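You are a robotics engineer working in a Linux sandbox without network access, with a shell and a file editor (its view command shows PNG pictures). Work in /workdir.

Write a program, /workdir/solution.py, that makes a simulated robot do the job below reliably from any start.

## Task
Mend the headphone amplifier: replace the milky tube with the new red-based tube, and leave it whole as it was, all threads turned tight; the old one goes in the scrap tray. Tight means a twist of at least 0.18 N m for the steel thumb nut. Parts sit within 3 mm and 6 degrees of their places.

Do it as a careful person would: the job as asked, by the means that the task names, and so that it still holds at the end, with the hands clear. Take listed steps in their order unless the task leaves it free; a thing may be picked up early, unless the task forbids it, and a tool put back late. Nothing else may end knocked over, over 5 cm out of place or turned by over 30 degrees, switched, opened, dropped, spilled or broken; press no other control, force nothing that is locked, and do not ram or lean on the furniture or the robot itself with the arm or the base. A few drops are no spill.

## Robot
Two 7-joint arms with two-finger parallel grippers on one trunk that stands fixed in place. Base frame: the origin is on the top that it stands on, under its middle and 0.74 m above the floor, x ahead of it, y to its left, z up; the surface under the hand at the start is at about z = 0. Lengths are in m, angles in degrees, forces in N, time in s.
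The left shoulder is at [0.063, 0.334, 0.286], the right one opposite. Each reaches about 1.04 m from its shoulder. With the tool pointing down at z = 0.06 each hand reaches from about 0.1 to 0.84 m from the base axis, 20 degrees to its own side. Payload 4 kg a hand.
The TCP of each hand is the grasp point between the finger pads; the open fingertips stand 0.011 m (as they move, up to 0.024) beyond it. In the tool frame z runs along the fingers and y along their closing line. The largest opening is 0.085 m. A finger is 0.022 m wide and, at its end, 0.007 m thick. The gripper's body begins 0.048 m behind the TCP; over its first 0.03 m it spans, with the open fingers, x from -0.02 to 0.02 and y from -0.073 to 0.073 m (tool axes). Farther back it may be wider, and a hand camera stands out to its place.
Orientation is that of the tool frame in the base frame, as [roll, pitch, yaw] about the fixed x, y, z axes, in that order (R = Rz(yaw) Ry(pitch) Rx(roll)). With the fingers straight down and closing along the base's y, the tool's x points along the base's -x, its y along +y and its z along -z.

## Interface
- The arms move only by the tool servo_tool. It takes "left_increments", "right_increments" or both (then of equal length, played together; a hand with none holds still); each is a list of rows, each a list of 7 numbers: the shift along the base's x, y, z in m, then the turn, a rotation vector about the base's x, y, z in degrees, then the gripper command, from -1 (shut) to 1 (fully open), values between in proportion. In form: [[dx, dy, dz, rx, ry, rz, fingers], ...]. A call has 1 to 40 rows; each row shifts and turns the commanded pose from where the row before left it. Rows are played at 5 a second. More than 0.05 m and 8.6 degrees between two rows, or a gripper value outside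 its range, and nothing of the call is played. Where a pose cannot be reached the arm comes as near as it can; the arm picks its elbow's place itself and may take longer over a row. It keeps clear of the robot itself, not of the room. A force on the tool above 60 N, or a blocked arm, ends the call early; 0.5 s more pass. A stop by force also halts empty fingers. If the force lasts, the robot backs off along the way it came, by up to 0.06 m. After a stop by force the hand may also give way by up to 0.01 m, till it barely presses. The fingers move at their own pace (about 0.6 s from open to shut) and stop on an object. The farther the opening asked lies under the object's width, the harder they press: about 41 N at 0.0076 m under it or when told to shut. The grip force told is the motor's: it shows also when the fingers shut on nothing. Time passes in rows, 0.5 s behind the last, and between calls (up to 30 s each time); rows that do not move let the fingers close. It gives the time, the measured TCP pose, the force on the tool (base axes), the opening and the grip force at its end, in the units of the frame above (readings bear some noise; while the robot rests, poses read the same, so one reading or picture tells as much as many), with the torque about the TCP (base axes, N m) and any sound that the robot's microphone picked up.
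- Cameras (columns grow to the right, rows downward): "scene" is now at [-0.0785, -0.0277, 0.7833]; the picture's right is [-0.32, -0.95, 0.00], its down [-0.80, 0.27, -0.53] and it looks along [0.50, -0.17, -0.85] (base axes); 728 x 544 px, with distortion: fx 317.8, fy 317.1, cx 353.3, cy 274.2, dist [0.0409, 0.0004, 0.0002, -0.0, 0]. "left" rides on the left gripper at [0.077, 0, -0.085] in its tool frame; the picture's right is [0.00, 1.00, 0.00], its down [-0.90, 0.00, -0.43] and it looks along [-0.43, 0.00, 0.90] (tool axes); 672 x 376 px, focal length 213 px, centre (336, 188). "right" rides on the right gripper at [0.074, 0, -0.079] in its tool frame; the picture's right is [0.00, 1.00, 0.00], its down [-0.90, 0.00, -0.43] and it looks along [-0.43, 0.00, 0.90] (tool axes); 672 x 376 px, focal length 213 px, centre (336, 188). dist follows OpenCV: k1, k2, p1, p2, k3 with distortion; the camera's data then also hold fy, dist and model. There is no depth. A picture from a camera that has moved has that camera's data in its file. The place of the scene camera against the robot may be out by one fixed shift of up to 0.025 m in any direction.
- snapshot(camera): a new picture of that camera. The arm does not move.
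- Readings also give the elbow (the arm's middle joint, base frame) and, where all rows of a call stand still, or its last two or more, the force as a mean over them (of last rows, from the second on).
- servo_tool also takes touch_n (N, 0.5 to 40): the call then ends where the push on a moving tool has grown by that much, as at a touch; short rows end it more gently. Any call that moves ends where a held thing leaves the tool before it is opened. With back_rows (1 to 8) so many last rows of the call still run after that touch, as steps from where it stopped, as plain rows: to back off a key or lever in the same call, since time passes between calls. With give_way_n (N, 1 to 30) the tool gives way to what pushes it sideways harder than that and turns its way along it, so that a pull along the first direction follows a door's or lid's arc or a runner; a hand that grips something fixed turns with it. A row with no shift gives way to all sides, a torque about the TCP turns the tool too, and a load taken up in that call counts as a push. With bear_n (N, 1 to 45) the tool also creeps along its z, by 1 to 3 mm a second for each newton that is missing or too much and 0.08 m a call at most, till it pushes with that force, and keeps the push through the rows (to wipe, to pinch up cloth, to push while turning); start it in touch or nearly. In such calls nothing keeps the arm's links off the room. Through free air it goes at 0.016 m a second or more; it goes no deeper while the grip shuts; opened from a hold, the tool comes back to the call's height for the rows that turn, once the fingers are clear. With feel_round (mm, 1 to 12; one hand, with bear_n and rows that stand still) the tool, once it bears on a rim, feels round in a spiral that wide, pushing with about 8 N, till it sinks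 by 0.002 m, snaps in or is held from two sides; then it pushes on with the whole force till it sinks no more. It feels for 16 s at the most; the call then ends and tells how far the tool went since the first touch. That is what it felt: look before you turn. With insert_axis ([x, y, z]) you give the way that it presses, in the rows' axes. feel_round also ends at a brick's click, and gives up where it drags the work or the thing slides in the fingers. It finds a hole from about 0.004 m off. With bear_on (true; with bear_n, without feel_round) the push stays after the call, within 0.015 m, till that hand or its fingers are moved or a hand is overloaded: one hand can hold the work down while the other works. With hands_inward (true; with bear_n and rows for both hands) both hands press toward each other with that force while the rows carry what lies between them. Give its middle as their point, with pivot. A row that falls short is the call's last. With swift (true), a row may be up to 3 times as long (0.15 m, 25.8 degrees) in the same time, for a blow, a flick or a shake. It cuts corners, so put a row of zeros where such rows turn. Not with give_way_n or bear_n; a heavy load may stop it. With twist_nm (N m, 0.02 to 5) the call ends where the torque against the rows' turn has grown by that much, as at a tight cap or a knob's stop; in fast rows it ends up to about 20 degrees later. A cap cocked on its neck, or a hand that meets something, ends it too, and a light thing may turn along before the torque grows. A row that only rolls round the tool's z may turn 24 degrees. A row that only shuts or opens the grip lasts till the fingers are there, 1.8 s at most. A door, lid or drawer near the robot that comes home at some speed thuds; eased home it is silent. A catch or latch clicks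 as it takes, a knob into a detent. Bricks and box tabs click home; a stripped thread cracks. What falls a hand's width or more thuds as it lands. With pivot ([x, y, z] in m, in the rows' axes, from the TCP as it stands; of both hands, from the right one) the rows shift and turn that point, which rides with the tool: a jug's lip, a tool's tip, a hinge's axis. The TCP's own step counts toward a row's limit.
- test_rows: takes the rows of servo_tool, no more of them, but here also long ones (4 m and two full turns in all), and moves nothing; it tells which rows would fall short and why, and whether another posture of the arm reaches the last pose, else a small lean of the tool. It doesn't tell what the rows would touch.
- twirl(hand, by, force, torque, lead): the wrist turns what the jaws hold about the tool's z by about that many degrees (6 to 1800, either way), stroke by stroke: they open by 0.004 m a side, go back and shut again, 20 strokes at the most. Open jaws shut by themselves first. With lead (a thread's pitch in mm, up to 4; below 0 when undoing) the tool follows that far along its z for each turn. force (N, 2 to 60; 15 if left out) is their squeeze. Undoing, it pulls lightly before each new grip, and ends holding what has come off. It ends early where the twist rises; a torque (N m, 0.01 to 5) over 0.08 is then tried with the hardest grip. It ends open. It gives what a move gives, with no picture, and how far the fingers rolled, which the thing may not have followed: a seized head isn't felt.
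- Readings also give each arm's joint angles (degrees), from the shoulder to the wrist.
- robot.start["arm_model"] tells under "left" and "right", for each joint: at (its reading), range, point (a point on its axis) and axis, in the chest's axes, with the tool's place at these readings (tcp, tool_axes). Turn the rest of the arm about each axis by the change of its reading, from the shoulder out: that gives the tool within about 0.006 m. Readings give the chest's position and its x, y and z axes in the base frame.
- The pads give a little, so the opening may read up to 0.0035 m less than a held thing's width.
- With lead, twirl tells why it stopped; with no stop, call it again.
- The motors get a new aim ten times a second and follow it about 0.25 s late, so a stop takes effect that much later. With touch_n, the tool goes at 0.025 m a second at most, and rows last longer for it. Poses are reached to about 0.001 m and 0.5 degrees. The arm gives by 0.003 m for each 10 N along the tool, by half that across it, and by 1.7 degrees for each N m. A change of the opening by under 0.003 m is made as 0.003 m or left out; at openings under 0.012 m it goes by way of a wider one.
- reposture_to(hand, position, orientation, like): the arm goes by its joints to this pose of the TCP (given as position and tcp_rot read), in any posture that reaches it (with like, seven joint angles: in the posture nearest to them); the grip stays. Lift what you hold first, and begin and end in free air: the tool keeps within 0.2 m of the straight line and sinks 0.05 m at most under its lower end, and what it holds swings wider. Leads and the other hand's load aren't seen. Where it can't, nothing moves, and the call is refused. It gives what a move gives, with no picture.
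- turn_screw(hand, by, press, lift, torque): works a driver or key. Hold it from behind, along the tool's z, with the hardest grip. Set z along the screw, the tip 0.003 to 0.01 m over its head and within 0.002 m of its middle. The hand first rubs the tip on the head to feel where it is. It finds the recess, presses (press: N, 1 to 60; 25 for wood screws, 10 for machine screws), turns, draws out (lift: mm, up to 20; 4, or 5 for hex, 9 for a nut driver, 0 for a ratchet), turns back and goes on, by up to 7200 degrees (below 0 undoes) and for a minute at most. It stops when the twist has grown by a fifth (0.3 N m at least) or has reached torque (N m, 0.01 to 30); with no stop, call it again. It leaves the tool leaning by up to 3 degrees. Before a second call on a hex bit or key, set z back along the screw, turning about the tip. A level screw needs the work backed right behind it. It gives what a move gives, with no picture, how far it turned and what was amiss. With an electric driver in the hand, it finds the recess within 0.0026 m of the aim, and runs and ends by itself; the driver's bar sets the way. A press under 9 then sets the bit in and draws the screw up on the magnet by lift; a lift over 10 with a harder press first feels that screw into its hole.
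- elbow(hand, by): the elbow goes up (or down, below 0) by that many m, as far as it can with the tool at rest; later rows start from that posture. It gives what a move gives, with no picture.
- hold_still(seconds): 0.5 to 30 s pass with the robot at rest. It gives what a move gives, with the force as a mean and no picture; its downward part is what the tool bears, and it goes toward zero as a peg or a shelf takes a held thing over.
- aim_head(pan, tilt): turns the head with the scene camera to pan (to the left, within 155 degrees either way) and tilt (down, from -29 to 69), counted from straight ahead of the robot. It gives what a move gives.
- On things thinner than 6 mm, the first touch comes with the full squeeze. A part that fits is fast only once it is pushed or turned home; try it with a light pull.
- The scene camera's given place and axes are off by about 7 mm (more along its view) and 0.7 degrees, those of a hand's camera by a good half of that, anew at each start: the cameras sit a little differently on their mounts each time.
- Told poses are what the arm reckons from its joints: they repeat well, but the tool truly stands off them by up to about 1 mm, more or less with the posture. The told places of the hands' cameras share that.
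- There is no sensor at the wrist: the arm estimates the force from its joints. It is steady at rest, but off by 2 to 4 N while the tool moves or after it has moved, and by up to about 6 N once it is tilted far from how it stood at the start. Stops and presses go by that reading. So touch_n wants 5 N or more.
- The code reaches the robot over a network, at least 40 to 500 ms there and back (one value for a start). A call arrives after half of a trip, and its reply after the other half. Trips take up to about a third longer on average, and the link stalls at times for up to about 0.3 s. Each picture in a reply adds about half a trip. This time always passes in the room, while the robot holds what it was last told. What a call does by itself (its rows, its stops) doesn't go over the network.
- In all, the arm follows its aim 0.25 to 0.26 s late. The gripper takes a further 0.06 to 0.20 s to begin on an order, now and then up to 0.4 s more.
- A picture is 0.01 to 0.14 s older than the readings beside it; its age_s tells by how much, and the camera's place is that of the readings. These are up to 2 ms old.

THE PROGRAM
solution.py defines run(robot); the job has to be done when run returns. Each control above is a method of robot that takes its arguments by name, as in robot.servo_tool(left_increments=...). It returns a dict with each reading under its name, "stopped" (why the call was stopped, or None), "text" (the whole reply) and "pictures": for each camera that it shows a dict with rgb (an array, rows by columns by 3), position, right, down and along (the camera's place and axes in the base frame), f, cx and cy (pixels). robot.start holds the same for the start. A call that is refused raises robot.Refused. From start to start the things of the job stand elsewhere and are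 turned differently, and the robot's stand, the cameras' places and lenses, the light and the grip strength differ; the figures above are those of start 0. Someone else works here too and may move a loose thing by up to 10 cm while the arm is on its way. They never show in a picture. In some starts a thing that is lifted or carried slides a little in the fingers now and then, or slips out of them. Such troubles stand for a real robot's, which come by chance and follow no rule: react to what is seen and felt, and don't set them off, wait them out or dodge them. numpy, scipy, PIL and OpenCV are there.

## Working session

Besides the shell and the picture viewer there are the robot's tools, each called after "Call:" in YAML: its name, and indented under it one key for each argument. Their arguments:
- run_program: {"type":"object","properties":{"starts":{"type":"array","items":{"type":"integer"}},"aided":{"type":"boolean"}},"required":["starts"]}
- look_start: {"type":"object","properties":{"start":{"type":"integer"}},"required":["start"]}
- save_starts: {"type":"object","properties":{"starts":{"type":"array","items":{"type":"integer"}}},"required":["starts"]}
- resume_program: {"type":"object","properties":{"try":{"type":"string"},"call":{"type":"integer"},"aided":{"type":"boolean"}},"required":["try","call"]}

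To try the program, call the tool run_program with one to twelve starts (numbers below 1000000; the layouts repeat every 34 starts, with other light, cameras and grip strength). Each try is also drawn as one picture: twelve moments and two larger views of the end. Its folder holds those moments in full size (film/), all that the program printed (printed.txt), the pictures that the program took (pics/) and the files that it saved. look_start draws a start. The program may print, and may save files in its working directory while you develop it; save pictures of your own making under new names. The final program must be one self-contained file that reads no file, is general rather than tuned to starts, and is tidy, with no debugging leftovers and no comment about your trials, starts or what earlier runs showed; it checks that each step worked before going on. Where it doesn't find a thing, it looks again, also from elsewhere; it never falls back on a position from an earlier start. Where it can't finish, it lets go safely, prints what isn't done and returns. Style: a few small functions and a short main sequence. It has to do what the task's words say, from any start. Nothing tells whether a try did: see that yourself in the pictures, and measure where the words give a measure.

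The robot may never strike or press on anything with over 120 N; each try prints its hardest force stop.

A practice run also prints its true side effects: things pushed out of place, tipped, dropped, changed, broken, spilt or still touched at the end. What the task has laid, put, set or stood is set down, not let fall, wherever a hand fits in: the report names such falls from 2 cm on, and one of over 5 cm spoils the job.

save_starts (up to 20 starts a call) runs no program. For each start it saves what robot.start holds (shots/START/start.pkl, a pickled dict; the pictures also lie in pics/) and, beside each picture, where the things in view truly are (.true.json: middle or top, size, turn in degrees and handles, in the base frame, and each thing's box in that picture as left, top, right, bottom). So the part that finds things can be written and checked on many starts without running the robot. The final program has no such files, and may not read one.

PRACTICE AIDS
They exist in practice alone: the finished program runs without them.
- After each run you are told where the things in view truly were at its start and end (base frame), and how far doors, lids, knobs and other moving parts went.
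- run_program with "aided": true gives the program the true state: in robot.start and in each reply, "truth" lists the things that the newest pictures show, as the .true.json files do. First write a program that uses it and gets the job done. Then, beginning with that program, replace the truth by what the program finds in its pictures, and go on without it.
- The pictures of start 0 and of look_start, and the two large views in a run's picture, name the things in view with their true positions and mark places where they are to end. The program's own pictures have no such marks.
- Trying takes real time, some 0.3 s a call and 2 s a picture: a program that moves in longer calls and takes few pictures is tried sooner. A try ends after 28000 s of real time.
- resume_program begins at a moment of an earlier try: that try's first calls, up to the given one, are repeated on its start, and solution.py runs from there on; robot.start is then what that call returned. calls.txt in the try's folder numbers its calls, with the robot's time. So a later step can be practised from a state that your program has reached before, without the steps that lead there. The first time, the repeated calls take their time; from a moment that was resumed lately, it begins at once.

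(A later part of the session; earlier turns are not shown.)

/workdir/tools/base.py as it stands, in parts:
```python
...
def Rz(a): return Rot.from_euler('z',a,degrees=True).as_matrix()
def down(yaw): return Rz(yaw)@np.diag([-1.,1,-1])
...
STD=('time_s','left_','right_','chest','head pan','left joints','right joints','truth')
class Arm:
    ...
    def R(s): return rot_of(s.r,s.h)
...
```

Call:
run_program:
  starts: [0]
  aided: true

```text
start 0: the program ran to its end; ended at 313 s after 39 calls; force stops 0; side effects: none; picture: runs/005_start0/film.png
truly, at the start (base frame, m): tube shield middle [0.366, -0.129, 0.097], turned 135.0 degrees; tube cage middle [0.366, -0.129, 0.105], turned 135.0 degrees; output tube middle [0.395, -0.159, 0.096], turned 135.0 degrees; output tube middle [0.336, -0.1, 0.096], turned 135.0 degrees; red-based tube middle [0.315, 0.068, 0.014], turned -23.0 degrees; steel thumb nut middle [0.416, -0.18, 0.158], turned 135.0 degrees; steel thumb nut middle [0.315, -0.078, 0.158], turned 135.0 degrees; scrap top [0.525, -0.278, 0.014], turned 135.0 degrees; headphone amplifier middle [0.343, -0.152, 0.085], turned 135.0 degrees; blue tape carton middle [0.279, -0.583, 0.009], turned 132.0 degrees; scrap tray middle [0.525, -0.278, 0.023], turned 135.0 degrees; red tape carton middle [0.389, -0.7, 0.009], turned 139.0 degrees; black project board middle [0.311, -0.184, 0.011], turned 135.0 degrees
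truly, at the end (base frame, m): tube shield middle [0.365, -0.129, 0.097], turned 135.0 degrees; tube cage middle [0.365, -0.129, 0.105], turned 135.0 degrees; output tube middle [0.395, -0.159, 0.096], turned 135.0 degrees; output tube middle [0.336, -0.099, 0.096], turned 135.0 degrees; red-based tube middle [0.315, 0.068, 0.014], turned -23.0 degrees; steel thumb nut middle [0.416, -0.18, 0.158], turned 135.0 degrees; steel thumb nut middle [0.314, -0.078, 0.164], turned -115.0 degrees; scrap top [0.525, -0.278, 0.014], turned 135.0 degrees; headphone amplifier middle [0.343, -0.152, 0.085], turned 135.0 degrees; black project board middle [0.311, -0.184, 0.011], turned 135.0 degrees; scrap tray middle [0.525, -0.278, 0.023], turned 135.0 degrees; blue tape carton middle [0.279, -0.583, 0.009], turned 132.0 degrees; red tape carton middle [0.389, -0.7, 0.009], turned 139.0 degrees
0.026, 0.015], 'yaw': 135.0, 'tilt': 0, 'foot_top_z': [0.151, 0.166]}
    {'name': 'steel thumb nut', 'centre': [0.314, -0.078, 0.164], 'size': [0.026, 0.026, 0.015], 'yaw': -115.0, 'tilt': 0, 'foot_top_z': [0.157, 0.172]}
 t 307.8 p [0.2938, -0.0876, 0.2353] [-179.2, 1.4, 173.5] F [-0.9, 2.3, -0.6] T [-0.39, -0.17, -0.23] w 0.0 32.8 q7 -175.4 ['left hand out of reach, approached as far as the arm can: row 1 (row 1: joint 6, 7 at its end (1 is at the shoulder); short by 0.034 m and 7.0 degrees)']
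 t 308.6 p [0.2946, -0.088, 0.2331] [-179.2, 1.3, 173.5] F [-0.7, 1.4, -0.2] T [-0.26, -0.13, -0.08] w 0.0 33.1 q7 -175.4 ['left hand out of reach, approached as far as the arm can: row 1 (row 1: joint 6, 7 at its end (1 is at the shoulder); short by 0.037 m and 6.0 degrees)']
 t 309.5 p [0.2958, -0.088, 0.2311] [-179.2, 1.4, 173.5] F [-0.2, 1.0, 0.1] T [-0.21, -0.09, -0.09] w 0.0 32.7 q7 -175.4 ['left hand out of reach, approached as far as the arm can: row 1 (row 1: joint 6, 7 at its end (1 is at the shoulder); short by 0.038 m and 6.0 degrees)']
grip t 310.8 p [0.2963, -0.0879, 0.2314] [-178.7, 1.3, 173.5] F [-0.8, 1.5, 0.0] T [-0.25, -0.12, -0.06] w 0.0452 0.0 q7 -175.2 []
    {'name': 'steel thumb nut', 'centre': [0.416, -0.18, 0.158], 'size': [0.026, 0.026, 0.015], 'yaw': 135.0, 'tilt': 0, 'foot_top_z': [0.151, 0.166]}
    {'name': 'steel thumb nut', 'centre': [0.314, -0.078, 0.164], 'size': [0.026, 0.026, 0.015], 'yaw': -115.0, 'tilt': 0, 'foot_top_z': [0.157, 0.172]}
 t 312.0 p [0.2971, -0.0885, 0.2312] [-178.7, 1.3, 173.5] F [0.2, 1.4, -0.3] T [-0.26, 0.01, -0.05] w 0.0452 0.0 q7 -175.3 ['left hand out of reach, approached as far as the arm can: row 1 (row 1: joint 6, 7 at its end (1 is at the shoulder); short by 0.034 m and 7.0 degrees)']
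 t 312.9 p [0.2973, -0.0875, 0.2302] [-178.7, 1.3, 174.0] F [0.0, 1.6, 0.0] T [-0.37, -0.04, -0.06] w 0.0452 0.1 q7 -175.5 ['left hand out of reach, approached as far as the arm can: row 1 (row 1: joint 6, 7 at its end (1 is at the shoulder); short by 0.011 m and 7.0 degrees)']
    {'name': 'tube cage', 'centre': [0.365, -0.129, 0.105], 'size': [0.178, 0.056, 0.092], 'yaw': 135.0, 'tilt': 0, 'foot_top_z': [0.059, 0.151]}
    {'name': 'steel thumb nut', 'centre': [0.416, -0.18, 0.158], 'size': [0.026, 0.026, 0.015], 'yaw': 135.0, 'tilt': 0, 'foot_top_z': [0.151, 0.166]}
    {'name': 'steel thumb nut', 'centre': [0.314, -0.078, 0.164], 'size': [0.026, 0.026, 0.015], 'yaw': -115.0, 'tilt': 0, 'foot_top_z': [0.157, 0.172]}
```

```bash
cd /workdir; cut -c1-420 runs/005_start0/printed.txt | sed "s/'size': [^]]*], //" | head -40
```

```text
 t 2.0 p [0.3148, -0.0783, 0.25] [180.0, 0.1, -135.0] F [-0.1, 1.7, -0.2] T [-0.31, -0.15, 0.09] w 0.0852 0.0 q7 79.5 []
still t 3.4 p [0.315, -0.0785, 0.2501] [-180.0, -0.1, -135.2] F [-0.3, 1.7, -0.4] T [-0.29, -0.18, 0.04] w 0.0852 0.2 q7 79.8 []
still t 4.6 p [0.315, -0.0785, 0.2502] [-180.0, -0.1, -135.2] F [-0.2, 1.8, -0.4] T [-0.3, -0.16, 0.04] w 0.0852 0.1 q7 79.8 []
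 t 6.0 p [0.3151, -0.0784, 0.2201] [180.0, -0.1, -134.7] F [-1.1, 2.3, 1.1] T [-0.55, -0.24, -0.09] w 0.0452 0.1 q7 79.4 []
 t 7.5 p [0.3145, -0.0776, 0.177] [179.8, 0.3, -135.3] F [0.7, 0.8, -0.4] T [-0.19, 0.1, 0.02] w 0.0452 0.0 q7 79.4 []
 fix t 8.8 p [0.3154, -0.0781, 0.1786] [-180.0, -0.1, -134.7] F [-0.4, 1.6, 0.4] T [-0.37, -0.07, 0.01] w 0.0452 0.0 q7 79.4 []
    {'name': 'steel thumb nut', 'centre': [0.416, -0.18, 0.158], 'yaw': 135.0, 'tilt': 0, 'foot_top_z': [0.151, 0.166]}
    {'name': 'steel thumb nut', 'centre': [0.315, -0.078, 0.158], 'yaw': 135.0, 'tilt': 0, 'foot_top_z': [0.151, 0.166]}
twirl t 69.7 p [0.3144, -0.0782, 0.1815] [179.7, 0.1, 44.9] F [0.2, 1.6, 0.9] T [-0.43, -0.01, 0.03] w 0.0388 0.1 q7 -89.7 ['fingers rolled: -720.0', 'strokes: 5']
    {'name': 'steel thumb nut', 'centre': [0.416, -0.18, 0.158], 'yaw': 135.0, 'tilt': 0, 'foot_top_z': [0.151, 0.166]}
    {'name': 'steel thumb nut', 'centre': [0.315, -0.078, 0.16], 'yaw': 134.0, 'tilt': 0, 'foot_top_z': [0.153, 0.168]}
twirl t 140.4 p [0.3139, -0.078, 0.1842] [178.9, 0.3, 45.4] F [0.0, 1.3, -0.5] T [-0.18, 0.01, -0.16] w 0.0388 0.1 q7 -90.6 ['fingers rolled: -720.0', 'strokes: 6']
    {'name': 'steel thumb nut', 'centre': [0.416, -0.18, 0.158], 'yaw': 135.0, 'tilt': 0, 'foot_top_z': [0.151, 0.166]}
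    {'name': 'steel thumb nut', 'centre': [0.315, -0.078, 0.162], 'yaw': 135.0, 'tilt': 0, 'foot_top_z': [0.155, 0.17]}
twirl t 211.5 p [0.3138, -0.0781, 0.1872] [178.5, 0.1, 45.5] F [-1.6, 1.1, -1.1] T [-0.36, -0.23, 0.02] w 0.0388 0.1 q7 -91.2 ['fingers rolled: -720.0', 'strokes: 6']
    {'name': 'steel thumb nut', 'centre': [0.416, -0.18, 0.158], 'yaw': 135.0, 'tilt': 0, 'foot_top_z': [0.151, 0.166]}
    {'name': 'steel thumb nut', 'centre': [0.315, -0.078, 0.164], 'yaw': 132.0, 'tilt': 0, 'foot_top_z': [0.157, 0.172]}
twirl t 291.7 p [0.314, -0.0782, 0.1898] [180.0, 1.4, 154.2] F [-0.1, 0.5, -0.8] T [-0.18, -0.12, -0.01] w 0.0388 0.1 q7 -175.7 ['fingers rolled: -650.0', 'strokes: 6']
    {'name': 'steel thumb nut', 'centre': [0.416, -0.18, 0.158], 'yaw': 135.0, 'tilt': 0, 'foot_top_z': [0.151, 0.166]}
    {'name': 'steel thumb nut', 'centre': [0.314, -0.078, 0.164], 'yaw': -115.0, 'tilt': 0, 'foot_top_z': [0.157, 0.172]}
 t 293.3 p [0.3137, -0.0782, 0.2202] [180.0, 1.4, 154.2] F [-0.9, 1.5, 0.1] T [-0.34, -0.24, -0.09] w 0.0 32.5 q7 -175.3 []
    {'name': 'steel thumb nut', 'centre': [0.416, -0.18, 0.158], 'yaw': 135.0, 'tilt': 0, 'foot_top_z': [0.151, 0.166]}
    {'name': 'steel thumb nut', 'centre': [0.314, -0.078, 0.164], 'yaw': -115.0, 'tilt': 0, 'foot_top_z': [0.157, 0.172]}
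 t 295.1 p [0.2839, -0.0873, 0.2173] [-179.8, 1.0, 170.2] F [-0.3, 2.2, 0.4] T [-0.39, -0.02, 0.02] w 0.0 32.7 q7 -175.1 ["left hand out of reach, approached as far as the arm can: row 3 (row 3: the arm would meet the robot's body; short by 0.014 m and 7.0 degrees)"]
 t 296.0 p [0.2837, -0.0873, 0.2176] [-179.8, 0.9, 170.2] F [-0.2, 2.4, 0.3] T [-0.41, 0.01, 0.0] w 0.0 32.8 q7 -175.1 ["left hand out of reach, approached as far as the arm can: row 1 (row 1: the arm would meet the robot's body; short by 0.028 m and 8.0 degrees)"]
 t 296.9 p [0.2837, -0.0873, 0.2175] [-179.8, 0.9, 170.2] F [-0.3, 2.4, 0.4] T [-0.4, 0.0, 0.01] w 0.0 32.9 q7 -175.1 ["left hand out of reach, approached as far as the arm can: row 1 (row 1: the arm would meet the robot's body; short by 0.031 m and 8.0 degrees)"]
grip t 298.2 p [0.2837, -0.0873, 0.2175] [-179.8, 0.9, 170.7] F [-0.4, 1.6, 0.1] T [-0.28, -0.02, -0.01] w 0.0456 0.0 q7 -175.6 []
    {'name': 'steel thumb nut', 'centre': [0.416, -0.18, 0.158], 'yaw': 135.0, 'tilt': 0, 'foot_top_z': [0.151, 0.166]}
    {'name': 'steel thumb nut', 'centre': [0.314, -0.078, 0.164], 'yaw': -115.0, 'tilt': 0, 'foot_top_z': [0.157, 0.172]}
 t 299.4 p [0.2836, -0.0873, 0.2175] [-179.8, 0.9, 170.7] F [-0.4, 1.4, 0.2] T [-0.27, -0.01, -0.01] w 0.0456 0.1 q7 -175.6 ['left hand out of reach, approached as far as the arm can: row 1 (row 1: joint 7 at its end (1 is at the shoulder); short by 0.015 m and 8.0 degrees)']
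 t 300.4 p [0.2911, -0.0898, 0.2168] [-179.8, 1.0, 173.0] F [-0.1, 1.3, 0.1] T [-0.26, -0.05, -0.03] w 0.0456 0.1 q7 -175.2 ['left hand out of reach, approached as far as the arm can: row 1 (row 1: joint 6, 7 at its end (1 is at the shoulder); short by 0.015 m and 5.0 degrees)']
 t 301.3 p [0.292, -0.0903, 0.2172] [-179.7, 1.0, 173.5] F [-0.4, 1.6, 0.1] T [-0.3, 0.0, -0.05] w 0.0456 0.1 q7 -175.7 ['left hand out of reach, approached as far as the arm can: row 1 (row 1: joint 6, 7 at its end (1 is at the shoulder); short by 0.022 m and 7.0 degrees)']
 fix t 302.2 p [0.2935, -0.0893, 0.216] [-179.7, 1.0, 173.5] F [-0.1, 1.6, -0.4] T [-0.28, -0.02, -0.02] w 0.0456 0.0 q7 -175.4 ['left hand out of reach, approached as far as the arm can: row 1 (row 1: joint 6, 7 at its end (1 is at the shoulder); short by 0.022 m and 7.0 degrees)']
    {'name': 'steel thumb nut', 'centre': [0.416, -0.18, 0.158], 'yaw': 135.0, 'tilt': 0, 'foot_top_z': [0.151, 0.166]}
    {'name': 'steel thumb nut', 'centre': [0.314, -0.078, 0.164], 'yaw': -115.0, 'tilt': 0, 'foot_top_z': [0.157, 0.172]}
twirl t 304.9 p [0.2934, -0.0893, 0.2159] [-179.7, 1.0, 173.5] F [-0.2, 1.7, -0.4] T [-0.29, -0.02, -0.02] w 0.0 32.9 q7 -175.4 ['fingers rolled: 0.0', 'strokes: 0', 'stopped: the jaws are shut, and hold nothing']
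    {'name': 'steel thumb nut', 'centre': [0.416, -0.18, 0.158], 'yaw': 135.0, 'tilt': 0, 'foot_top_z': [0.151, 0.166]}
    {'name': 'steel thumb nut', 'centre': [0.314, -0.078, 0.164], 'yaw': -115.0, 'tilt': 0, 'foot_top_z': [0.157, 0.172]}
 t 306.6 p [0.2939, -0.0876, 0.2355] [-179.2, 1.4, 173.5] F [-0.9, 2.1, -0.6] T [-0.36, -0.17, -0.21] w 0.0 32.3 q7 -175.4 ['left hand out of reach, approached as far as the arm can: row 3 (row 3: joint 6, 7 at its end (1 is at the shoulder); short by 0.011 m and 0.0 degrees)']
    {'name': 'steel thumb nut', 'centre': [0.416, -0.18, 0.158], 'yaw': 135.0, 'tilt': 0, 'foot_top_z': [0.151, 0.166]}
```

```bash
cd /workdir; cat tools/base.py > solution.py; cat >> solution.py <<'E'
def run(robot):
    a=Arm(robot,'left')
    O=np.array([0.3657,-0.129,0]); Y=135
    L=lambda x,y,z: O+Rz(Y)@np.array([x,y,z])
    cp=a.p; cR=a.R
    def mv(p,R,step=0.04,ang=8,tail=0):
        nonlocal cp,cR
        d=np.array(p)-cp; rv=np.degrees(Rot.from_matrix(R@cR.T).as_rotvec())
        n=max(1,int(np.ceil(max(np.linalg.norm(d)/step,np.linalg.norm(rv)/ang))))
        rows=[[*(d/n),*(rv/n),a.g] for _ in range(n)]+[[0]*6+[a.g]]*tail
        a.r=robot.servo_tool(left_increments=[[float(x) for x in r] for r in rows])
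        cp=np.array(p);cR=R
        print(a.r['time_s'],'d',d*1000,'err',(a.p-cp)*1000,np.round(np.degrees(Rot.from_matrix(a.R@cR.T).as_rotvec()),1),a.r['left_ft_force'],a.r['left_ft_torque'],a.r['left_joint angles'],[l for l in a.r['text'].split('\n') if not l.startswith(STD)])
    p=L(0.072,0,0.25)
    mv(p,down(45))
    for k in range(3):
        mv(p+[0,0,-0.04],down(45))
        mv(p+[0.05,0,0],down(45))
        mv(p,down(45))
    print('slow')
    for k in range(2):
        mv(p+[0,0,-0.04],down(45),0.01)
        mv(p,down(45),0.01)
    print('tiny')
    for k in range(6):
        mv(p+[0.0003*(k+1),0,0],down(45))
    for k in range(6):
        mv(p+[0.0003*(5-k),0,0],down(45))
    print('roll')
    for k in range(2):
        mv(p,down(45+170),ang=23)
        mv(p,down(45),ang=23)
    for k in range(6): mv(p,down(45+30*(k+1)),ang=15)
    for k in range(6): mv(p,down(45+30*(5-k)),ang=15)
E
```

```text
(no output)
```

Call:
run_program:
  starts: [0]
  aided: true

```text
start 0: the program ran to its end; ended at 55 s after 42 calls; force stops 0; side effects: none; picture: runs/006_start0/film.png
truly, at the start (base frame, m): tube shield middle [0.366, -0.129, 0.097], turned 135.0 degrees; tube cage middle [0.366, -0.129, 0.105], turned 135.0 degrees; output tube middle [0.395, -0.159, 0.096], turned 135.0 degrees; output tube middle [0.336, -0.1, 0.096], turned 135.0 degrees; red-based tube middle [0.315, 0.068, 0.014], turned -23.0 degrees; steel thumb nut middle [0.416, -0.18, 0.158], turned 135.0 degrees; steel thumb nut middle [0.315, -0.078, 0.158], turned 135.0 degrees; scrap top [0.525, -0.278, 0.014], turned 135.0 degrees; headphone amplifier middle [0.343, -0.152, 0.085], turned 135.0 degrees; blue tape carton middle [0.279, -0.583, 0.009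], turned 132.0 degrees; scrap tray middle [0.525, -0.278, 0.023], turned 135.0 degrees; red tape carton middle [0.389, -0.7, 0.009], turned 139.0 degrees; black project board middle [0.311, -0.184, 0.011], turned 135.0 degrees
truly, at the end (base frame, m): tube shield middle [0.366, -0.129, 0.097], turned 135.0 degrees; tube cage middle [0.366, -0.129, 0.105], turned 135.0 degrees; output tube middle [0.395, -0.159, 0.096], turned 135.0 degrees; output tube middle [0.336, -0.1, 0.096], turned 135.0 degrees; red-based tube middle [0.315, 0.068, 0.014], turned -23.0 degrees; steel thumb nut middle [0.416, -0.18, 0.158], turned 135.0 degrees; steel thumb nut middle [0.315, -0.078, 0.158], turned 135.0 degrees; scrap top [0.525, -0.278, 0.014], turned 135.0 degrees; headphone amplifier middle [0.343, -0.152, 0.085], turned 135.0 degrees; black project board middle [0.311, -0.184, 0.011], turned 135.0 degrees; scrap tray middle [0.525, -0.278, 0.023], turned 135.0 degrees; blue tape carton middle [0.279, -0.583, 0.009], turned 132.0 degrees; red tape carton middle [0.389, -0.7, 0.009], turned 139.0 degrees
  0. ] [-0.9, 2.1, 0.3] [-0.54, -0.14, 0.0] [60.3, 26.0, 4.0, 83.4, -2.0, 70.6, 78.9] []
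roll
32.6 d [0. 0. 0.] err [ 0.8117 -0.8117  0.5   ] [-0.1 -0.2  0.4] [0.4, 1.4, 1.4] [-0.21, 0.04, -0.06] [100.2, 47.8, 85.7, 85.0, -47.7, 89.9, -52.2] []
35.6 d [0. 0. 0.] err [ 1.1117 -0.1117  0.1   ] [-0.  -0.3 -0.3] [-0.8, 1.2, -0.4] [-0.27, -0.1, 0.04] [27.3, 35.8, -53.5, 82.1, 29.3, 76.5, 53.0] []
38.5 d [0. 0. 0.] err [-0.1883 -0.8117  0.3   ] [-0.2 -0.1  0.3] [0.5, 0.4, -1.4] [-0.15, 0.0, -0.01] [100.3, 47.8, 85.7, 85.1, -47.7, 89.9, -52.1] []
41.4 d [0. 0. 0.] err [ 0.7117 -1.0117 -0.2   ] [-0.  -0.  -0.2] [-0.6, 0.3, -0.2] [-0.1, -0.19, -0.04] [27.4, 35.9, -53.2, 81.9, 28.9, 76.5, 53.2] []
42.5 d [0. 0. 0.] err [ 0.4117 -0.5117 -0.3   ] [0.2 0.3 0.2] [-0.3, 1.4, 0.0] [-0.24, -0.16, -0.01] [39.5, 29.4, -29.5, 82.2, 14.5, 72.5, 34.6] []
43.6 d [0. 0. 0.] err [ 0.5117 -1.0117 -0.1   ] [-0.1 -0.   0.1] [-0.7, 0.4, -0.6] [-0.07, -0.11, 0.0] [54.3, 26.3, -5.4, 83.1, 2.5, 70.6, 14.9] []
44.7 d [0. 0. 0.] err [ 0.3117  0.0883 -0.2   ] [-0.1  0.1  0.1] [-1.4, 0.9, -0.9] [-0.19, -0.21, -0.06] [69.5, 26.3, 18.2, 83.9, -8.6, 71.1, -5.4] []
45.8 d [0. 0. 0.] err [ 0.6117 -0.7117  0.    ] [-0.3  0.1  0.1] [0.2, 1.0, -0.3] [-0.17, 0.0, -0.06] [84.0, 29.5, 42.1, 84.5, -20.4, 73.6, -24.9] []
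47.0 d [0. 0. 0.] err [ 0.0117 -0.2117 -0.2   ] [ 0.  -0.1  0.1] [0.0, 1.5, -1.0] [-0.26, 0.05, -0.06] [87.7, 31.1, 48.6, 84.6, -23.5, 74.9, -52.3] []
48.2 d [0. 0. 0.] err [-0.1883 -0.5117 -0.6   ] [-0.1 -0.2  0.1] [-0.9, 1.8, 0.5] [-0.29, -0.07, -0.01] [94.7, 36.0, 63.5, 85.1, -32.4, 78.7, -74.5] []
49.3 d [0. 0. 0.] err [ 0.7117 -0.6117 -0.2   ] [ 0.2 -0.  -0.1] [0.5, 1.1, -0.1] [-0.22, 0.11, -0.07] [82.6, 29.3, 39.5, 84.1, -18.7, 73.6, -56.2] []
50.6 d [0. 0. 0.] err [ 0.2117 -0.5117  0.6   ] [-0.1  0.1 -0.2] [-0.2, 1.2, -0.7] [-0.21, -0.12, -0.13] [77.7, 27.7, 31.3, 84.1, -14.8, 72.4, -29.7] []
51.9 d [0. 0. 0.] err [ 0.3117 -0.8117 -0.3   ] [ 0.1 -0.1 -0.2] [0.3, 1.5, 0.1] [-0.32, -0.01, 0.02] [63.6, 26.1, 8.7, 83.4, -3.9, 70.8, -9.3] []
53.0 d [0. 0. 0.] err [ 0.2117 -0.8117 -0.5   ] [ 0.1 -0.3 -0.2] [-0.6, 1.0, -0.3] [-0.21, -0.12, -0.1] [48.3, 27.1, -15.3, 82.9, 7.6, 70.9, 10.7] []
54.1 d [0. 0. 0.] err [ 0.0117 -0.8117  0.4   ] [ 0.  -0.2 -0.1] [-1.8, 1.0, -1.2] [-0.27, -0.26, -0.07] [34.3, 31.3, -39.2, 82.3, 20.3, 73.4, 30.0] []
55.2 d [0. 0. 0.] err [ 0.0117 -0.8117  0.    ] [-0.1 -0.1 -0.4] [0.3, 1.2, -0.1] [-0.33, 0.02, -0.17] [23.7, 39.8, -63.1, 82.1, 35.6, 79.4, 47.8] []
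```

```bash
cd /workdir; cat $(ls -d runs/* | tail -1)/printed.txt
```

```text
2.0 d [-228.4117  -73.9883  -83.1   ] err [-0.0883 -0.0117  0.6   ] [-0.1 -0.1  0.2] [-0.1, 1.3, -0.3] [-0.23, -0.12, 0.08] [61.4, 25.9, 5.4, 83.6, -2.5, 70.6, 79.1] []
3.1 d [  0.   0. -40.] err [-0.0883 -0.7117 -0.2   ] [-0.1  0.2 -0. ] [0.0, 1.1, -1.0] [-0.19, 0.07, 0.05] [60.8, 28.2, 4.6, 87.8, -2.6, 64.2, 79.4] []
4.2 d [50.  0. 40.] err [ 0.9117 -0.5117  0.3   ] [-0.1  0.3 -0. ] [0.1, 1.2, -0.4] [-0.36, 0.06, -0.03] [56.9, 29.8, 6.7, 77.2, -3.8, 73.3, 85.0] []
5.3 d [-50.   0.   0.] err [ 0.1117 -0.6117 -0.3   ] [-0.1 -0.   0. ] [-0.8, 1.1, -0.4] [-0.2, -0.13, -0.12] [61.4, 26.0, 5.5, 83.5, -2.6, 70.5, 79.4] []
6.4 d [  0.   0. -40.] err [ 0.2117  0.0883 -0.6   ] [-0.1  0.2 -0. ] [0.4, 1.7, 0.3] [-0.36, -0.01, 0.08] [60.8, 28.2, 4.8, 87.9, -2.7, 64.1, 79.5] []
7.5 d [50.  0. 40.] err [ 0.3117 -0.0117 -0.3   ] [-0.1  0.3 -0. ] [-0.8, 0.9, -0.6] [-0.2, -0.17, -0.19] [55.8, 29.7, 4.8, 77.4, -2.8, 73.1, 84.2] []
8.6 d [-50.   0.   0.] err [ 0.1117  0.1883 -0.3   ] [-0.1 -0.   0. ] [0.1, 0.6, -0.6] [-0.1, 0.01, 0.06] [61.6, 25.9, 5.9, 83.7, -2.8, 70.5, 79.6] []
9.7 d [  0.   0. -40.] err [ 0.4117 -0.6117  0.1   ] [-0.1  0.2 -0. ] [-0.8, 0.8, 0.5] [-0.11, -0.11, 0.01] [61.1, 28.2, 5.1, 87.7, -2.9, 64.3, 79.7] []
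10.8 d [50.  0. 40.] err [ 0.3117 -0.5117  0.1   ] [-0.1  0.3 -0. ] [-1.0, 1.6, 0.5] [-0.26, -0.14, -0.13] [56.0, 29.7, 5.2, 77.2, -3.0, 73.2, 84.3] []
11.9 d [-50.   0.   0.] err [ 0.3117 -0.1117 -0.3   ] [-0.1 -0.   0. ] [-0.4, 1.2, 0.8] [-0.13, -0.05, -0.06] [60.4, 25.9, 4.0, 83.6, -2.0, 70.4, 78.9] []
slow
13.6 d [  0.   0. -40.] err [ 0.0117 -0.4117  0.2   ] [-0.1  0.2 -0. ] [-0.8, 1.5, 1.2] [-0.26, -0.14, 0.05] [61.3, 28.1, 5.5, 87.8, -3.1, 64.3, 79.8] []
15.3 d [ 0.  0. 40.] err [ 0.4117 -0.2117  0.3   ] [-0.1  0.1  0. ] [0.5, 0.6, 0.0] [-0.23, 0.03, -0.13] [61.0, 25.9, 5.1, 83.5, -2.5, 70.6, 79.4] []
17.0 d [  0.   0. -40.] err [ 0.1117 -0.3117 -0.6   ] [-0.1  0.2 -0. ] [0.2, 0.2, 0.6] [-0.05, 0.08, 0.15] [60.6, 28.2, 4.4, 87.9, -2.5, 64.1, 79.4] []
18.7 d [ 0.  0. 40.] err [ 0.2117 -0.5117  0.4   ] [-0.1  0.1  0. ] [0.2, 0.5, -0.1] [-0.28, 0.01, -0.08] [60.4, 25.9, 4.0, 83.4, -2.1, 70.6, 78.9] []
tiny
19.6 d [0.3 0.  0. ] err [-0.0883 -0.5117 -0.2   ] [-0.1  0.1  0. ] [0.1, 0.6, 0.0] [-0.3, 0.01, -0.09] [60.4, 26.0, 4.0, 83.4, -2.1, 70.6, 79.0] []
20.5 d [0.3 0.  0. ] err [ 0.5117 -0.9117 -0.2   ] [-0.1  0.1  0. ] [-0.8, 0.7, 0.3] [-0.36, -0.13, -0.07] [60.3, 26.1, 4.0, 83.2, -2.1, 70.7, 79.0] []
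21.4 d [0.3 0.  0. ] err [ 0.2117 -0.9117 -0.3   ] [-0.1  0.1  0. ] [-0.8, 0.7, 0.3] [-0.35, -0.11, -0.06] [60.3, 26.1, 4.0, 83.3, -2.1, 70.7, 79.0] []
22.2 d [0.3 0.  0. ] err [-0.0883 -1.0117 -0.2   ] [-0.1  0.1  0. ] [-0.7, 0.7, 0.3] [-0.35, -0.12, -0.07] [60.3, 26.1, 4.0, 83.3, -2.1, 70.7, 79.0] []
23.1 d [0.3 0.  0. ] err [-0.3883 -1.0117 -0.2   ] [-0.1  0.1  0. ] [-0.8, 0.7, 0.3] [-0.35, -0.1, -0.07] [60.3, 26.1, 4.0, 83.3, -2.1, 70.7, 79.0] []
24.0 d [0.3 0.  0. ] err [ 0.6117 -0.2117 -0.4   ] [-0.1  0.1  0. ] [-0.1, 2.6, 0.2] [-0.64, -0.08, -0.05] [60.1, 26.1, 4.0, 83.2, -2.1, 70.7, 79.2] []
24.9 d [-0.3  0.   0. ] err [ 0.8117 -0.2117 -0.5   ] [-0.1  0.1  0. ] [-0.2, 2.5, 0.3] [-0.64, -0.08, -0.05] [60.1, 26.1, 4.0, 83.2, -2.1, 70.7, 79.2] []
25.8 d [-0.3  0.   0. ] err [ 0.4117 -0.1117 -0.2   ] [-0.1  0.1  0. ] [-0.3, 1.6, 0.2] [-0.53, -0.07, -0.02] [60.2, 26.0, 4.0, 83.4, -2.1, 70.6, 79.1] []
26.7 d [-0.3  0.   0. ] err [ 0.0117 -0.9117 -0.2   ] [-0.1  0.1  0. ] [-0.2, 1.6, 0.0] [-0.5, -0.05, -0.01] [60.3, 26.1, 4.0, 83.2, -2.1, 70.7, 79.0] []
27.6 d [-0.3  0.   0. ] err [ 0.3117 -0.9117 -0.4   ] [-0.1  0.1  0. ] [-0.2, 1.6, 0.0] [-0.5, -0.05, -0.01] [60.3, 26.1, 4.0, 83.3, -2.1, 70.7, 79.0] []
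28.5 d [-0.3  0.   0. ] err [ 0.6117 -0.9117 -0.3   ] [-0.1  0.1  0. ] [-0.2, 1.6, 0.0] [-0.49, -0.06, -0.01] [60.3, 26.1, 4.0, 83.3, -2.1, 70.7, 79.0] []
29.4 d [-0.3  0.   0. ] err [ 0.1117 -0.7117 -0.2   ] [-0.1  0.1  0. ] [-0.9, 2.1, 0.3] [-0.54, -0.14, 0.0] [60.3, 26.0, 4.0, 83.4, -2.0, 70.6, 78.9] []
roll
32.6 d [0. 0. 0.] err [ 0.8117 -0.8117  0.5   ] [-0.1 -0.2  0.4] [0.4, 1.4, 1.4] [-0.21, 0.04, -0.06] [100.2, 47.8, 85.7, 85.0, -47.7, 89.9, -52.2] []
35.6 d [0. 0. 0.] err [ 1.1117 -0.1117  0.1   ] [-0.  -0.3 -0.3] [-0.8, 1.2, -0.4] [-0.27, -0.1, 0.04] [27.3, 35.8, -53.5, 82.1, 29.3, 76.5, 53.0] []
38.5 d [0. 0. 0.] err [-0.1883 -0.8117  0.3   ] [-0.2 -0.1  0.3] [0.5, 0.4, -1.4] [-0.15, 0.0, -0.01] [100.3, 47.8, 85.7, 85.1, -47.7, 89.9, -52.1] []
41.4 d [0. 0. 0.] err [ 0.7117 -1.0117 -0.2   ] [-0.  -0.  -0.2] [-0.6, 0.3, -0.2] [-0.1, -0.19, -0.04] [27.4, 35.9, -53.2, 81.9, 28.9, 76.5, 53.2] []
42.5 d [0. 0. 0.] err [ 0.4117 -0.5117 -0.3   ] [0.2 0.3 0.2] [-0.3, 1.4, 0.0] [-0.24, -0.16, -0.01] [39.5, 29.4, -29.5, 82.2, 14.5, 72.5, 34.6] []
43.6 d [0. 0. 0.] err [ 0.5117 -1.0117 -0.1   ] [-0.1 -0.   0.1] [-0.7, 0.4, -0.6] [-0.07, -0.11, 0.0] [54.3, 26.3, -5.4, 83.1, 2.5, 70.6, 14.9] []
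44.7 d [0. 0. 0.] err [ 0.3117  0.0883 -0.2   ] [-0.1  0.1  0.1] [-1.4, 0.9, -0.9] [-0.19, -0.21, -0.06] [69.5, 26.3, 18.2, 83.9, -8.6, 71.1, -5.4] []
45.8 d [0. 0. 0.] err [ 0.6117 -0.7117  0.    ] [-0.3  0.1  0.1] [0.2, 1.0, -0.3] [-0.17, 0.0, -0.06] [84.0, 29.5, 42.1, 84.5, -20.4, 73.6, -24.9] []
47.0 d [0. 0. 0.] err [ 0.0117 -0.2117 -0.2   ] [ 0.  -0.1  0.1] [0.0, 1.5, -1.0] [-0.26, 0.05, -0.06] [87.7, 31.1, 48.6, 84.6, -23.5, 74.9, -52.3] []
48.2 d [0. 0. 0.] err [-0.1883 -0.5117 -0.6   ] [-0.1 -0.2  0.1] [-0.9, 1.8, 0.5] [-0.29, -0.07, -0.01] [94.7, 36.0, 63.5, 85.1, -32.4, 78.7, -74.5] []
49.3 d [0. 0. 0.] err [ 0.7117 -0.6117 -0.2   ] [ 0.2 -0.  -0.1] [0.5, 1.1, -0.1] [-0.22, 0.11, -0.07] [82.6, 29.3, 39.5, 84.1, -18.7, 73.6, -56.2] []
50.6 d [0. 0. 0.] err [ 0.2117 -0.5117  0.6   ] [-0.1  0.1 -0.2] [-0.2, 1.2, -0.7] [-0.21, -0.12, -0.13] [77.7, 27.7, 31.3, 84.1, -14.8, 72.4, -29.7] []
51.9 d [0. 0. 0.] err [ 0.3117 -0.8117 -0.3   ] [ 0.1 -0.1 -0.2] [0.3, 1.5, 0.1] [-0.32, -0.01, 0.02] [63.6, 26.1, 8.7, 83.4, -3.9, 70.8, -9.3] []
53.0 d [0. 0. 0.] err [ 0.2117 -0.8117 -0.5   ] [ 0.1 -0.3 -0.2] [-0.6, 1.0, -0.3] [-0.21, -0.12, -0.1] [48.3, 27.1, -15.3, 82.9, 7.6, 70.9, 10.7] []
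54.1 d [0. 0. 0.] err [ 0.0117 -0.8117  0.4   ] [ 0.  -0.2 -0.1] [-1.8, 1.0, -1.2] [-0.27, -0.26, -0.07] [34.3, 31.3, -39.2, 82.3, 20.3, 73.4, 30.0] []
55.2 d [0. 0. 0.] err [ 0.0117 -0.8117  0.    ] [-0.1 -0.1 -0.4] [0.3, 1.2, -0.1] [-0.33, 0.02, -0.17] [23.7, 39.8, -63.1, 82.1, 35.6, 79.4, 47.8] []
```

```bash
cd /workdir; cat > tools/base.py <<'E'
import numpy as np, cv2
from scipy.spatial.transform import Rotation as Rot
np.set_printoptions(precision=4,suppress=True,linewidth=200)
def rot_of(r,h): return Rot.from_euler('xyz',r[h+'_tcp_rot'],degrees=True).as_matrix()
def Rz(a): return Rot.from_euler('z',a,degrees=True).as_matrix()
def down(yaw): return Rz(yaw)@np.diag([-1.,1,-1])
def gv(w): return float(np.clip(w/0.085*2-1,-1,1))
STD=('time_s','left_','right_','chest','head pan','left joints','right joints','truth')
class Arm:
    def __init__(s,robot,h,g=1.0):
        s.robot=robot; s.h=h; s.r=robot.start; s.g=g; s.sync(); s.L=None
    def sync(s): s.cp=s.p; s.cR=s.R
    @property
    def p(s): return np.array(s.r[s.h+'_position'],float)
    @property
    def R(s): return rot_of(s.r,s.h)
    @property
    def F(s): return np.array(s.r[s.h+'_ft_force'],float)
    @property
    def w(s): return s.r[s.h+'_grip_width']
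    def show(s,tag=''):
        r=s.r;h=s.h
        print(tag,'t',r['time_s'],'p',r[h+'_position'],r[h+'_tcp_rot'],'e',np.round((s.p-s.cp)*1000,1),'F',r[h+'_ft_force'],'T',r[h+'_ft_torque'],'w',r[h+'_grip_width'],r[h+'_finger_force'],'q7',r[h+'_joint angles'][6],[l for l in r['text'].split('\n') if not l.startswith(STD)] or '')
    def rows(s,p,R,step=0.04,ang=8,g=None):
        d=np.array(p)-s.cp; rv=np.degrees(Rot.from_matrix(R@s.cR.T).as_rotvec())
        n=max(1,int(np.ceil(max(np.linalg.norm(d)/step,np.linalg.norm(rv)/ang))))
        return [[*(d/n),*(rv/n),s.g if g is None else g] for _ in range(n)]
    def servo(s,rows,tag='',**k):
        rows=[[float(x) for x in r] for r in rows]
        for i in range(0,len(rows),40):
            s.r=s.robot.servo_tool(**{s.h+'_increments':rows[i:i+40]},**k)
            for r in rows[i:i+40]:
                s.cp=s.cp+r[:3]; s.cR=Rot.from_rotvec(np.radians(r[3:6])).as_matrix()@s.cR
            s.show(tag)
            if s.r['stopped'] or 'out of reach' in s.r['text'] or 'bear_n' in k or 'give_way_n' in k: s.sync(); break
        return s.r
    def go(s,p,R=None,step=0.04,tag='',ang=8,**k):
        R=s.cR if R is None else R
        return s.servo(s.rows(p,R,step,ang),tag,**k)
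    def by(s,d,step=0.04,tag='',**k): return s.go(s.cp+d,None,step,tag,**k)
    def turn(s,ang,dz=0,per=23,tag='turn',**k):
        n=int(np.ceil(abs(ang)/per))
        return s.servo([[0,0,dz/n,0,0,ang/n,s.g]]*n,tag,**k)
    def grip(s,w,n=1,tag='grip'):
        s.g=gv(w); return s.servo([[0]*6+[s.g]]*n,tag)
    def call(s,name,**k):
        s.r=getattr(s.robot,name)(hand=s.h,**k); s.sync(); s.show(name); return s.r
    def snap(s,names=(),cam=None):
        r=s.robot.snapshot(camera=cam or s.h)
        for t in r.get('truth',[]):
            if any(n in t['name'] for n in names): print('   ',{k:v for k,v in t.items() if k not in ('box',)})
        return r
    def truth(s,name):
        return [t for t in s.r.get('truth',[]) if name in t['name']]
    def cam_to(s,pos,look,hint):
        a=np.array(look,float)-pos; a/=np.linalg.norm(a)
        d=np.array(hint,float); d-=a*(d@a); d/=np.linalg.norm(d)
        C=np.stack([np.cross(d,a),d,a],1)
        Ct=np.array([[0,1,0],[-0.903,0,-0.43],[-0.43,0,0.903]]).T
        R=Rot.from_matrix(C@Ct.T).as_matrix()
        return np.array(pos)-R@np.array([0.075,0,-0.082]),R
O=np.array([0.3655,-0.129,0]); Y=135
L=lambda x,y,z: O+Rz(Y)@np.array([x,y,z])
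E
cat tools/base.py > solution.py; cat >> solution.py <<'E'
def run(robot):
    a=Arm(robot,'left')
    for sx,park in ((1,(0.02,0.16)),(-1,(-0.04,0.16))):
        a.g=gv(0.040)
        a.go(L(sx*0.072,0,0.22),down(0))
        a.go(L(sx*0.072,0,0.177),down(0))
        a.snap(['nut'])
        for i in range(22):
            a.grip(0.018 if i<2 else 0.022)
            a.turn(180,0.0005)
            if i>=12:
                f0=a.F[2]
                a.by([0,0,0.0025],tag='pull')
                print([(t['centre'],t['yaw']) for t in a.snap()['truth'] if 'nut' in t['name']])
                if a.F[2]>f0-3.5: break
                a.by([0,0,-0.0025],tag='back')
            a.grip(0.040)
            a.turn(-180)
        print('strokes',i+1)
        a.by([0,0,0.03],step=0.01)
        a.snap(['nut'])
        a.go(L(*park,0.21),down(90))
        a.go(L(*park,0.045))
        a.go(L(*park,0.025),touch_n=6)
        a.grip(0.045)
        a.snap(['nut'])
        a.by([0,0,0.05]); a.snap()
        a.go(L(*park,0.23))
    a.go(L(0,0,0.22),down(45)); a.snap(['nut','cage'])
    a.go(L(0.072,0,0.19),down(45)); a.snap()
E
```

```text
(no output)
```

Call:
run_program:
  starts: [0]
  aided: true

```text
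start 0: the program ran to its end; ended at 273 s after 141 calls; force stops 0; side effects: none; picture: runs/007_start0/film.png
truly, at the start (base frame, m): tube shield middle [0.366, -0.129, 0.097], turned 135.0 degrees; tube cage middle [0.366, -0.129, 0.105], turned 135.0 degrees; output tube middle [0.395, -0.159, 0.096], turned 135.0 degrees; output tube middle [0.336, -0.1, 0.096], turned 135.0 degrees; red-based tube middle [0.315, 0.068, 0.014], turned -23.0 degrees; steel thumb nut middle [0.416, -0.18, 0.158], turned 135.0 degrees; steel thumb nut middle [0.315, -0.078, 0.158], turned 135.0 degrees; scrap top [0.525, -0.278, 0.014], turned 135.0 degrees; headphone amplifier middle [0.343, -0.152, 0.085], turned 135.0 degrees; blue tape carton middle [0.279, -0.583, 0.009], turned 132.0 degrees; scrap tray middle [0.525, -0.278, 0.023], turned 135.0 degrees; red tape carton middle [0.389, -0.7, 0.009], turned 139.0 degrees; black project board middle [0.311, -0.184, 0.011], turned 135.0 degrees
truly, at the end (base frame, m): tube shield middle [0.365, -0.129, 0.097], turned 135.0 degrees; tube cage middle [0.365, -0.129, 0.105], turned 135.0 degrees; output tube middle [0.395, -0.159, 0.096], turned 135.0 degrees; output tube middle [0.335, -0.1, 0.096], turned 135.0 degrees; red-based tube middle [0.315, 0.068, 0.014], turned -23.0 degrees; steel thumb nut middle [0.281, -0.27, 0.018], turned -135.0 degrees; steel thumb nut middle [0.237, -0.229, 0.018], turned 45.0 degrees; scrap top [0.525, -0.278, 0.014], turned 135.0 degrees; headphone amplifier middle [0.343, -0.152, 0.085], turned 135.0 degrees; black project board middle [0.311, -0.184, 0.011], turned 135.0 degrees; scrap tray middle [0.525, -0.278, 0.023], turned 135.0 degrees; blue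 tape carton middle [0.279, -0.583, 0.009], turned 132.0 degrees; red tape carton middle [0.389, -0.7, 0.009], turned 139.0 degrees

strokes 13
 t 258.2 p [0.4164, -0.1801, 0.2209] [180.0, -0.1, -0.4] e [-0.  -0.2  4.9] F [1.5, 0.2, -0.9] T [-0.16, 0.18, -0.21] w 0.0252 19.3 q7 -30.4 
    {'name': 'steel thumb nut', 'centre': [0.416, -0.18, 0.198], 'size': [0.026, 0.026, 0.015], 'yaw': -46.0, 'tilt': 0, 'foot_top_z': [0.19, 0.205]}
    {'name': 'steel thumb nut', 'centre': [0.237, -0.229, 0.018], 'size': [0.026, 0.026, 0.015], 'yaw': 45.0, 'tilt': 0, 'foot_top_z': [0.01, 0.025]}
 t 261.7 p [0.2805, -0.2708, 0.2149] [-179.9, -0.1, -90.3] e [-0.1 -0.4  4.9] F [-0.5, -0.2, 0.6] T [-0.02, -0.12, -0.11] w 0.0252 19.8 q7 38.5 
 t 263.4 p [0.2808, -0.2706, 0.0494] [179.9, -0.1, -90.2] e [ 0.2 -0.2  4.4] F [0.9, 1.1, -0.9] T [-0.14, 0.07, 0.1] w 0.0252 19.5 q7 44.7 
 t 264.8 p [0.2806, -0.2706, 0.0424] [179.9, 0.0, -90.2] e [-0.  -0.2 17.4] F [-0.4, 0.8, -0.7] T [-0.1, -0.03, 0.14] w 0.0252 19.8 q7 44.7 ["stopped in row 1 (left hand): the force on the tool changed by as much as was asked; the commanded pose now lies on the row's line, as far along as the tool got"]
grip t 266.1 p [0.2807, -0.2706, 0.0424] [179.9, 0.0, -90.2] e [0.1 0.  0. ] F [-0.3, 0.5, -0.8] T [-0.1, -0.02, 0.14] w 0.0456 0.1 q7 44.7 
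    {'name': 'steel thumb nut', 'centre': [0.281, -0.27, 0.018], 'size': [0.026, 0.026, 0.015], 'yaw': -135.0, 'tilt': 0, 'foot_top_z': [0.01, 0.025]}
    {'name': 'steel thumb nut', 'centre': [0.237, -0.229, 0.018], 'size': [0.026, 0.026, 0.015], 'yaw': 45.0, 'tilt': 0, 'foot_top_z': [0.01, 0.025]}
 t 267.4 p [0.2808, -0.2701, 0.0921] [179.9, 0.0, -90.2] e [ 0.2  0.5 -0.3] F [-0.5, 1.5, -0.5] T [-0.25, -0.35, 0.01] w 0.0456 0.0 q7 43.0 
 t 269.4 p [0.2805, -0.2696, 0.2308] [180.0, 0.0, -90.2] e [-0.1  0.8  0.8] F [0.5, 1.0, 0.2] T [-0.22, 0.08, 0.05] w 0.0456 0.0 q7 37.6 
 t 271.3 p [0.3653, -0.1282, 0.2196] [-179.8, -0.3, -135.4] e [-0.2  0.8 -0.4] F [-0.2, 0.8, 0.2] T [-0.06, -0.19, -0.04] w 0.0456 0.1 q7 98.2 
    {'name': 'tube cage', 'centre': [0.365, -0.129, 0.105], 'size': [0.178, 0.056, 0.092], 'yaw': 135.0, 'tilt': 0, 'foot_top_z': [0.059, 0.151]}
    {'name': 'steel thumb nut', 'centre': [0.281, -0.27, 0.018], 'size': [0.026, 0.026, 0.015], 'yaw': -135.0, 'tilt': 0, 'foot_top_z': [0.01, 0.025]}
    {'name': 'steel thumb nut', 'centre': [0.237, -0.229, 0.018], 'size': [0.026, 0.026, 0.015], 'yaw': 45.0, 'tilt': 0, 'foot_top_z': [0.01, 0.025]}
 t 272.7 p [0.3135, -0.0772, 0.1895] [-179.6, -0.2, -135.1] e [-1.1  0.9 -0.5] F [-0.4, 1.9, -1.8] T [-0.23, -0.19, 0.01] w 0.0456 0.0 q7 99.1
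```

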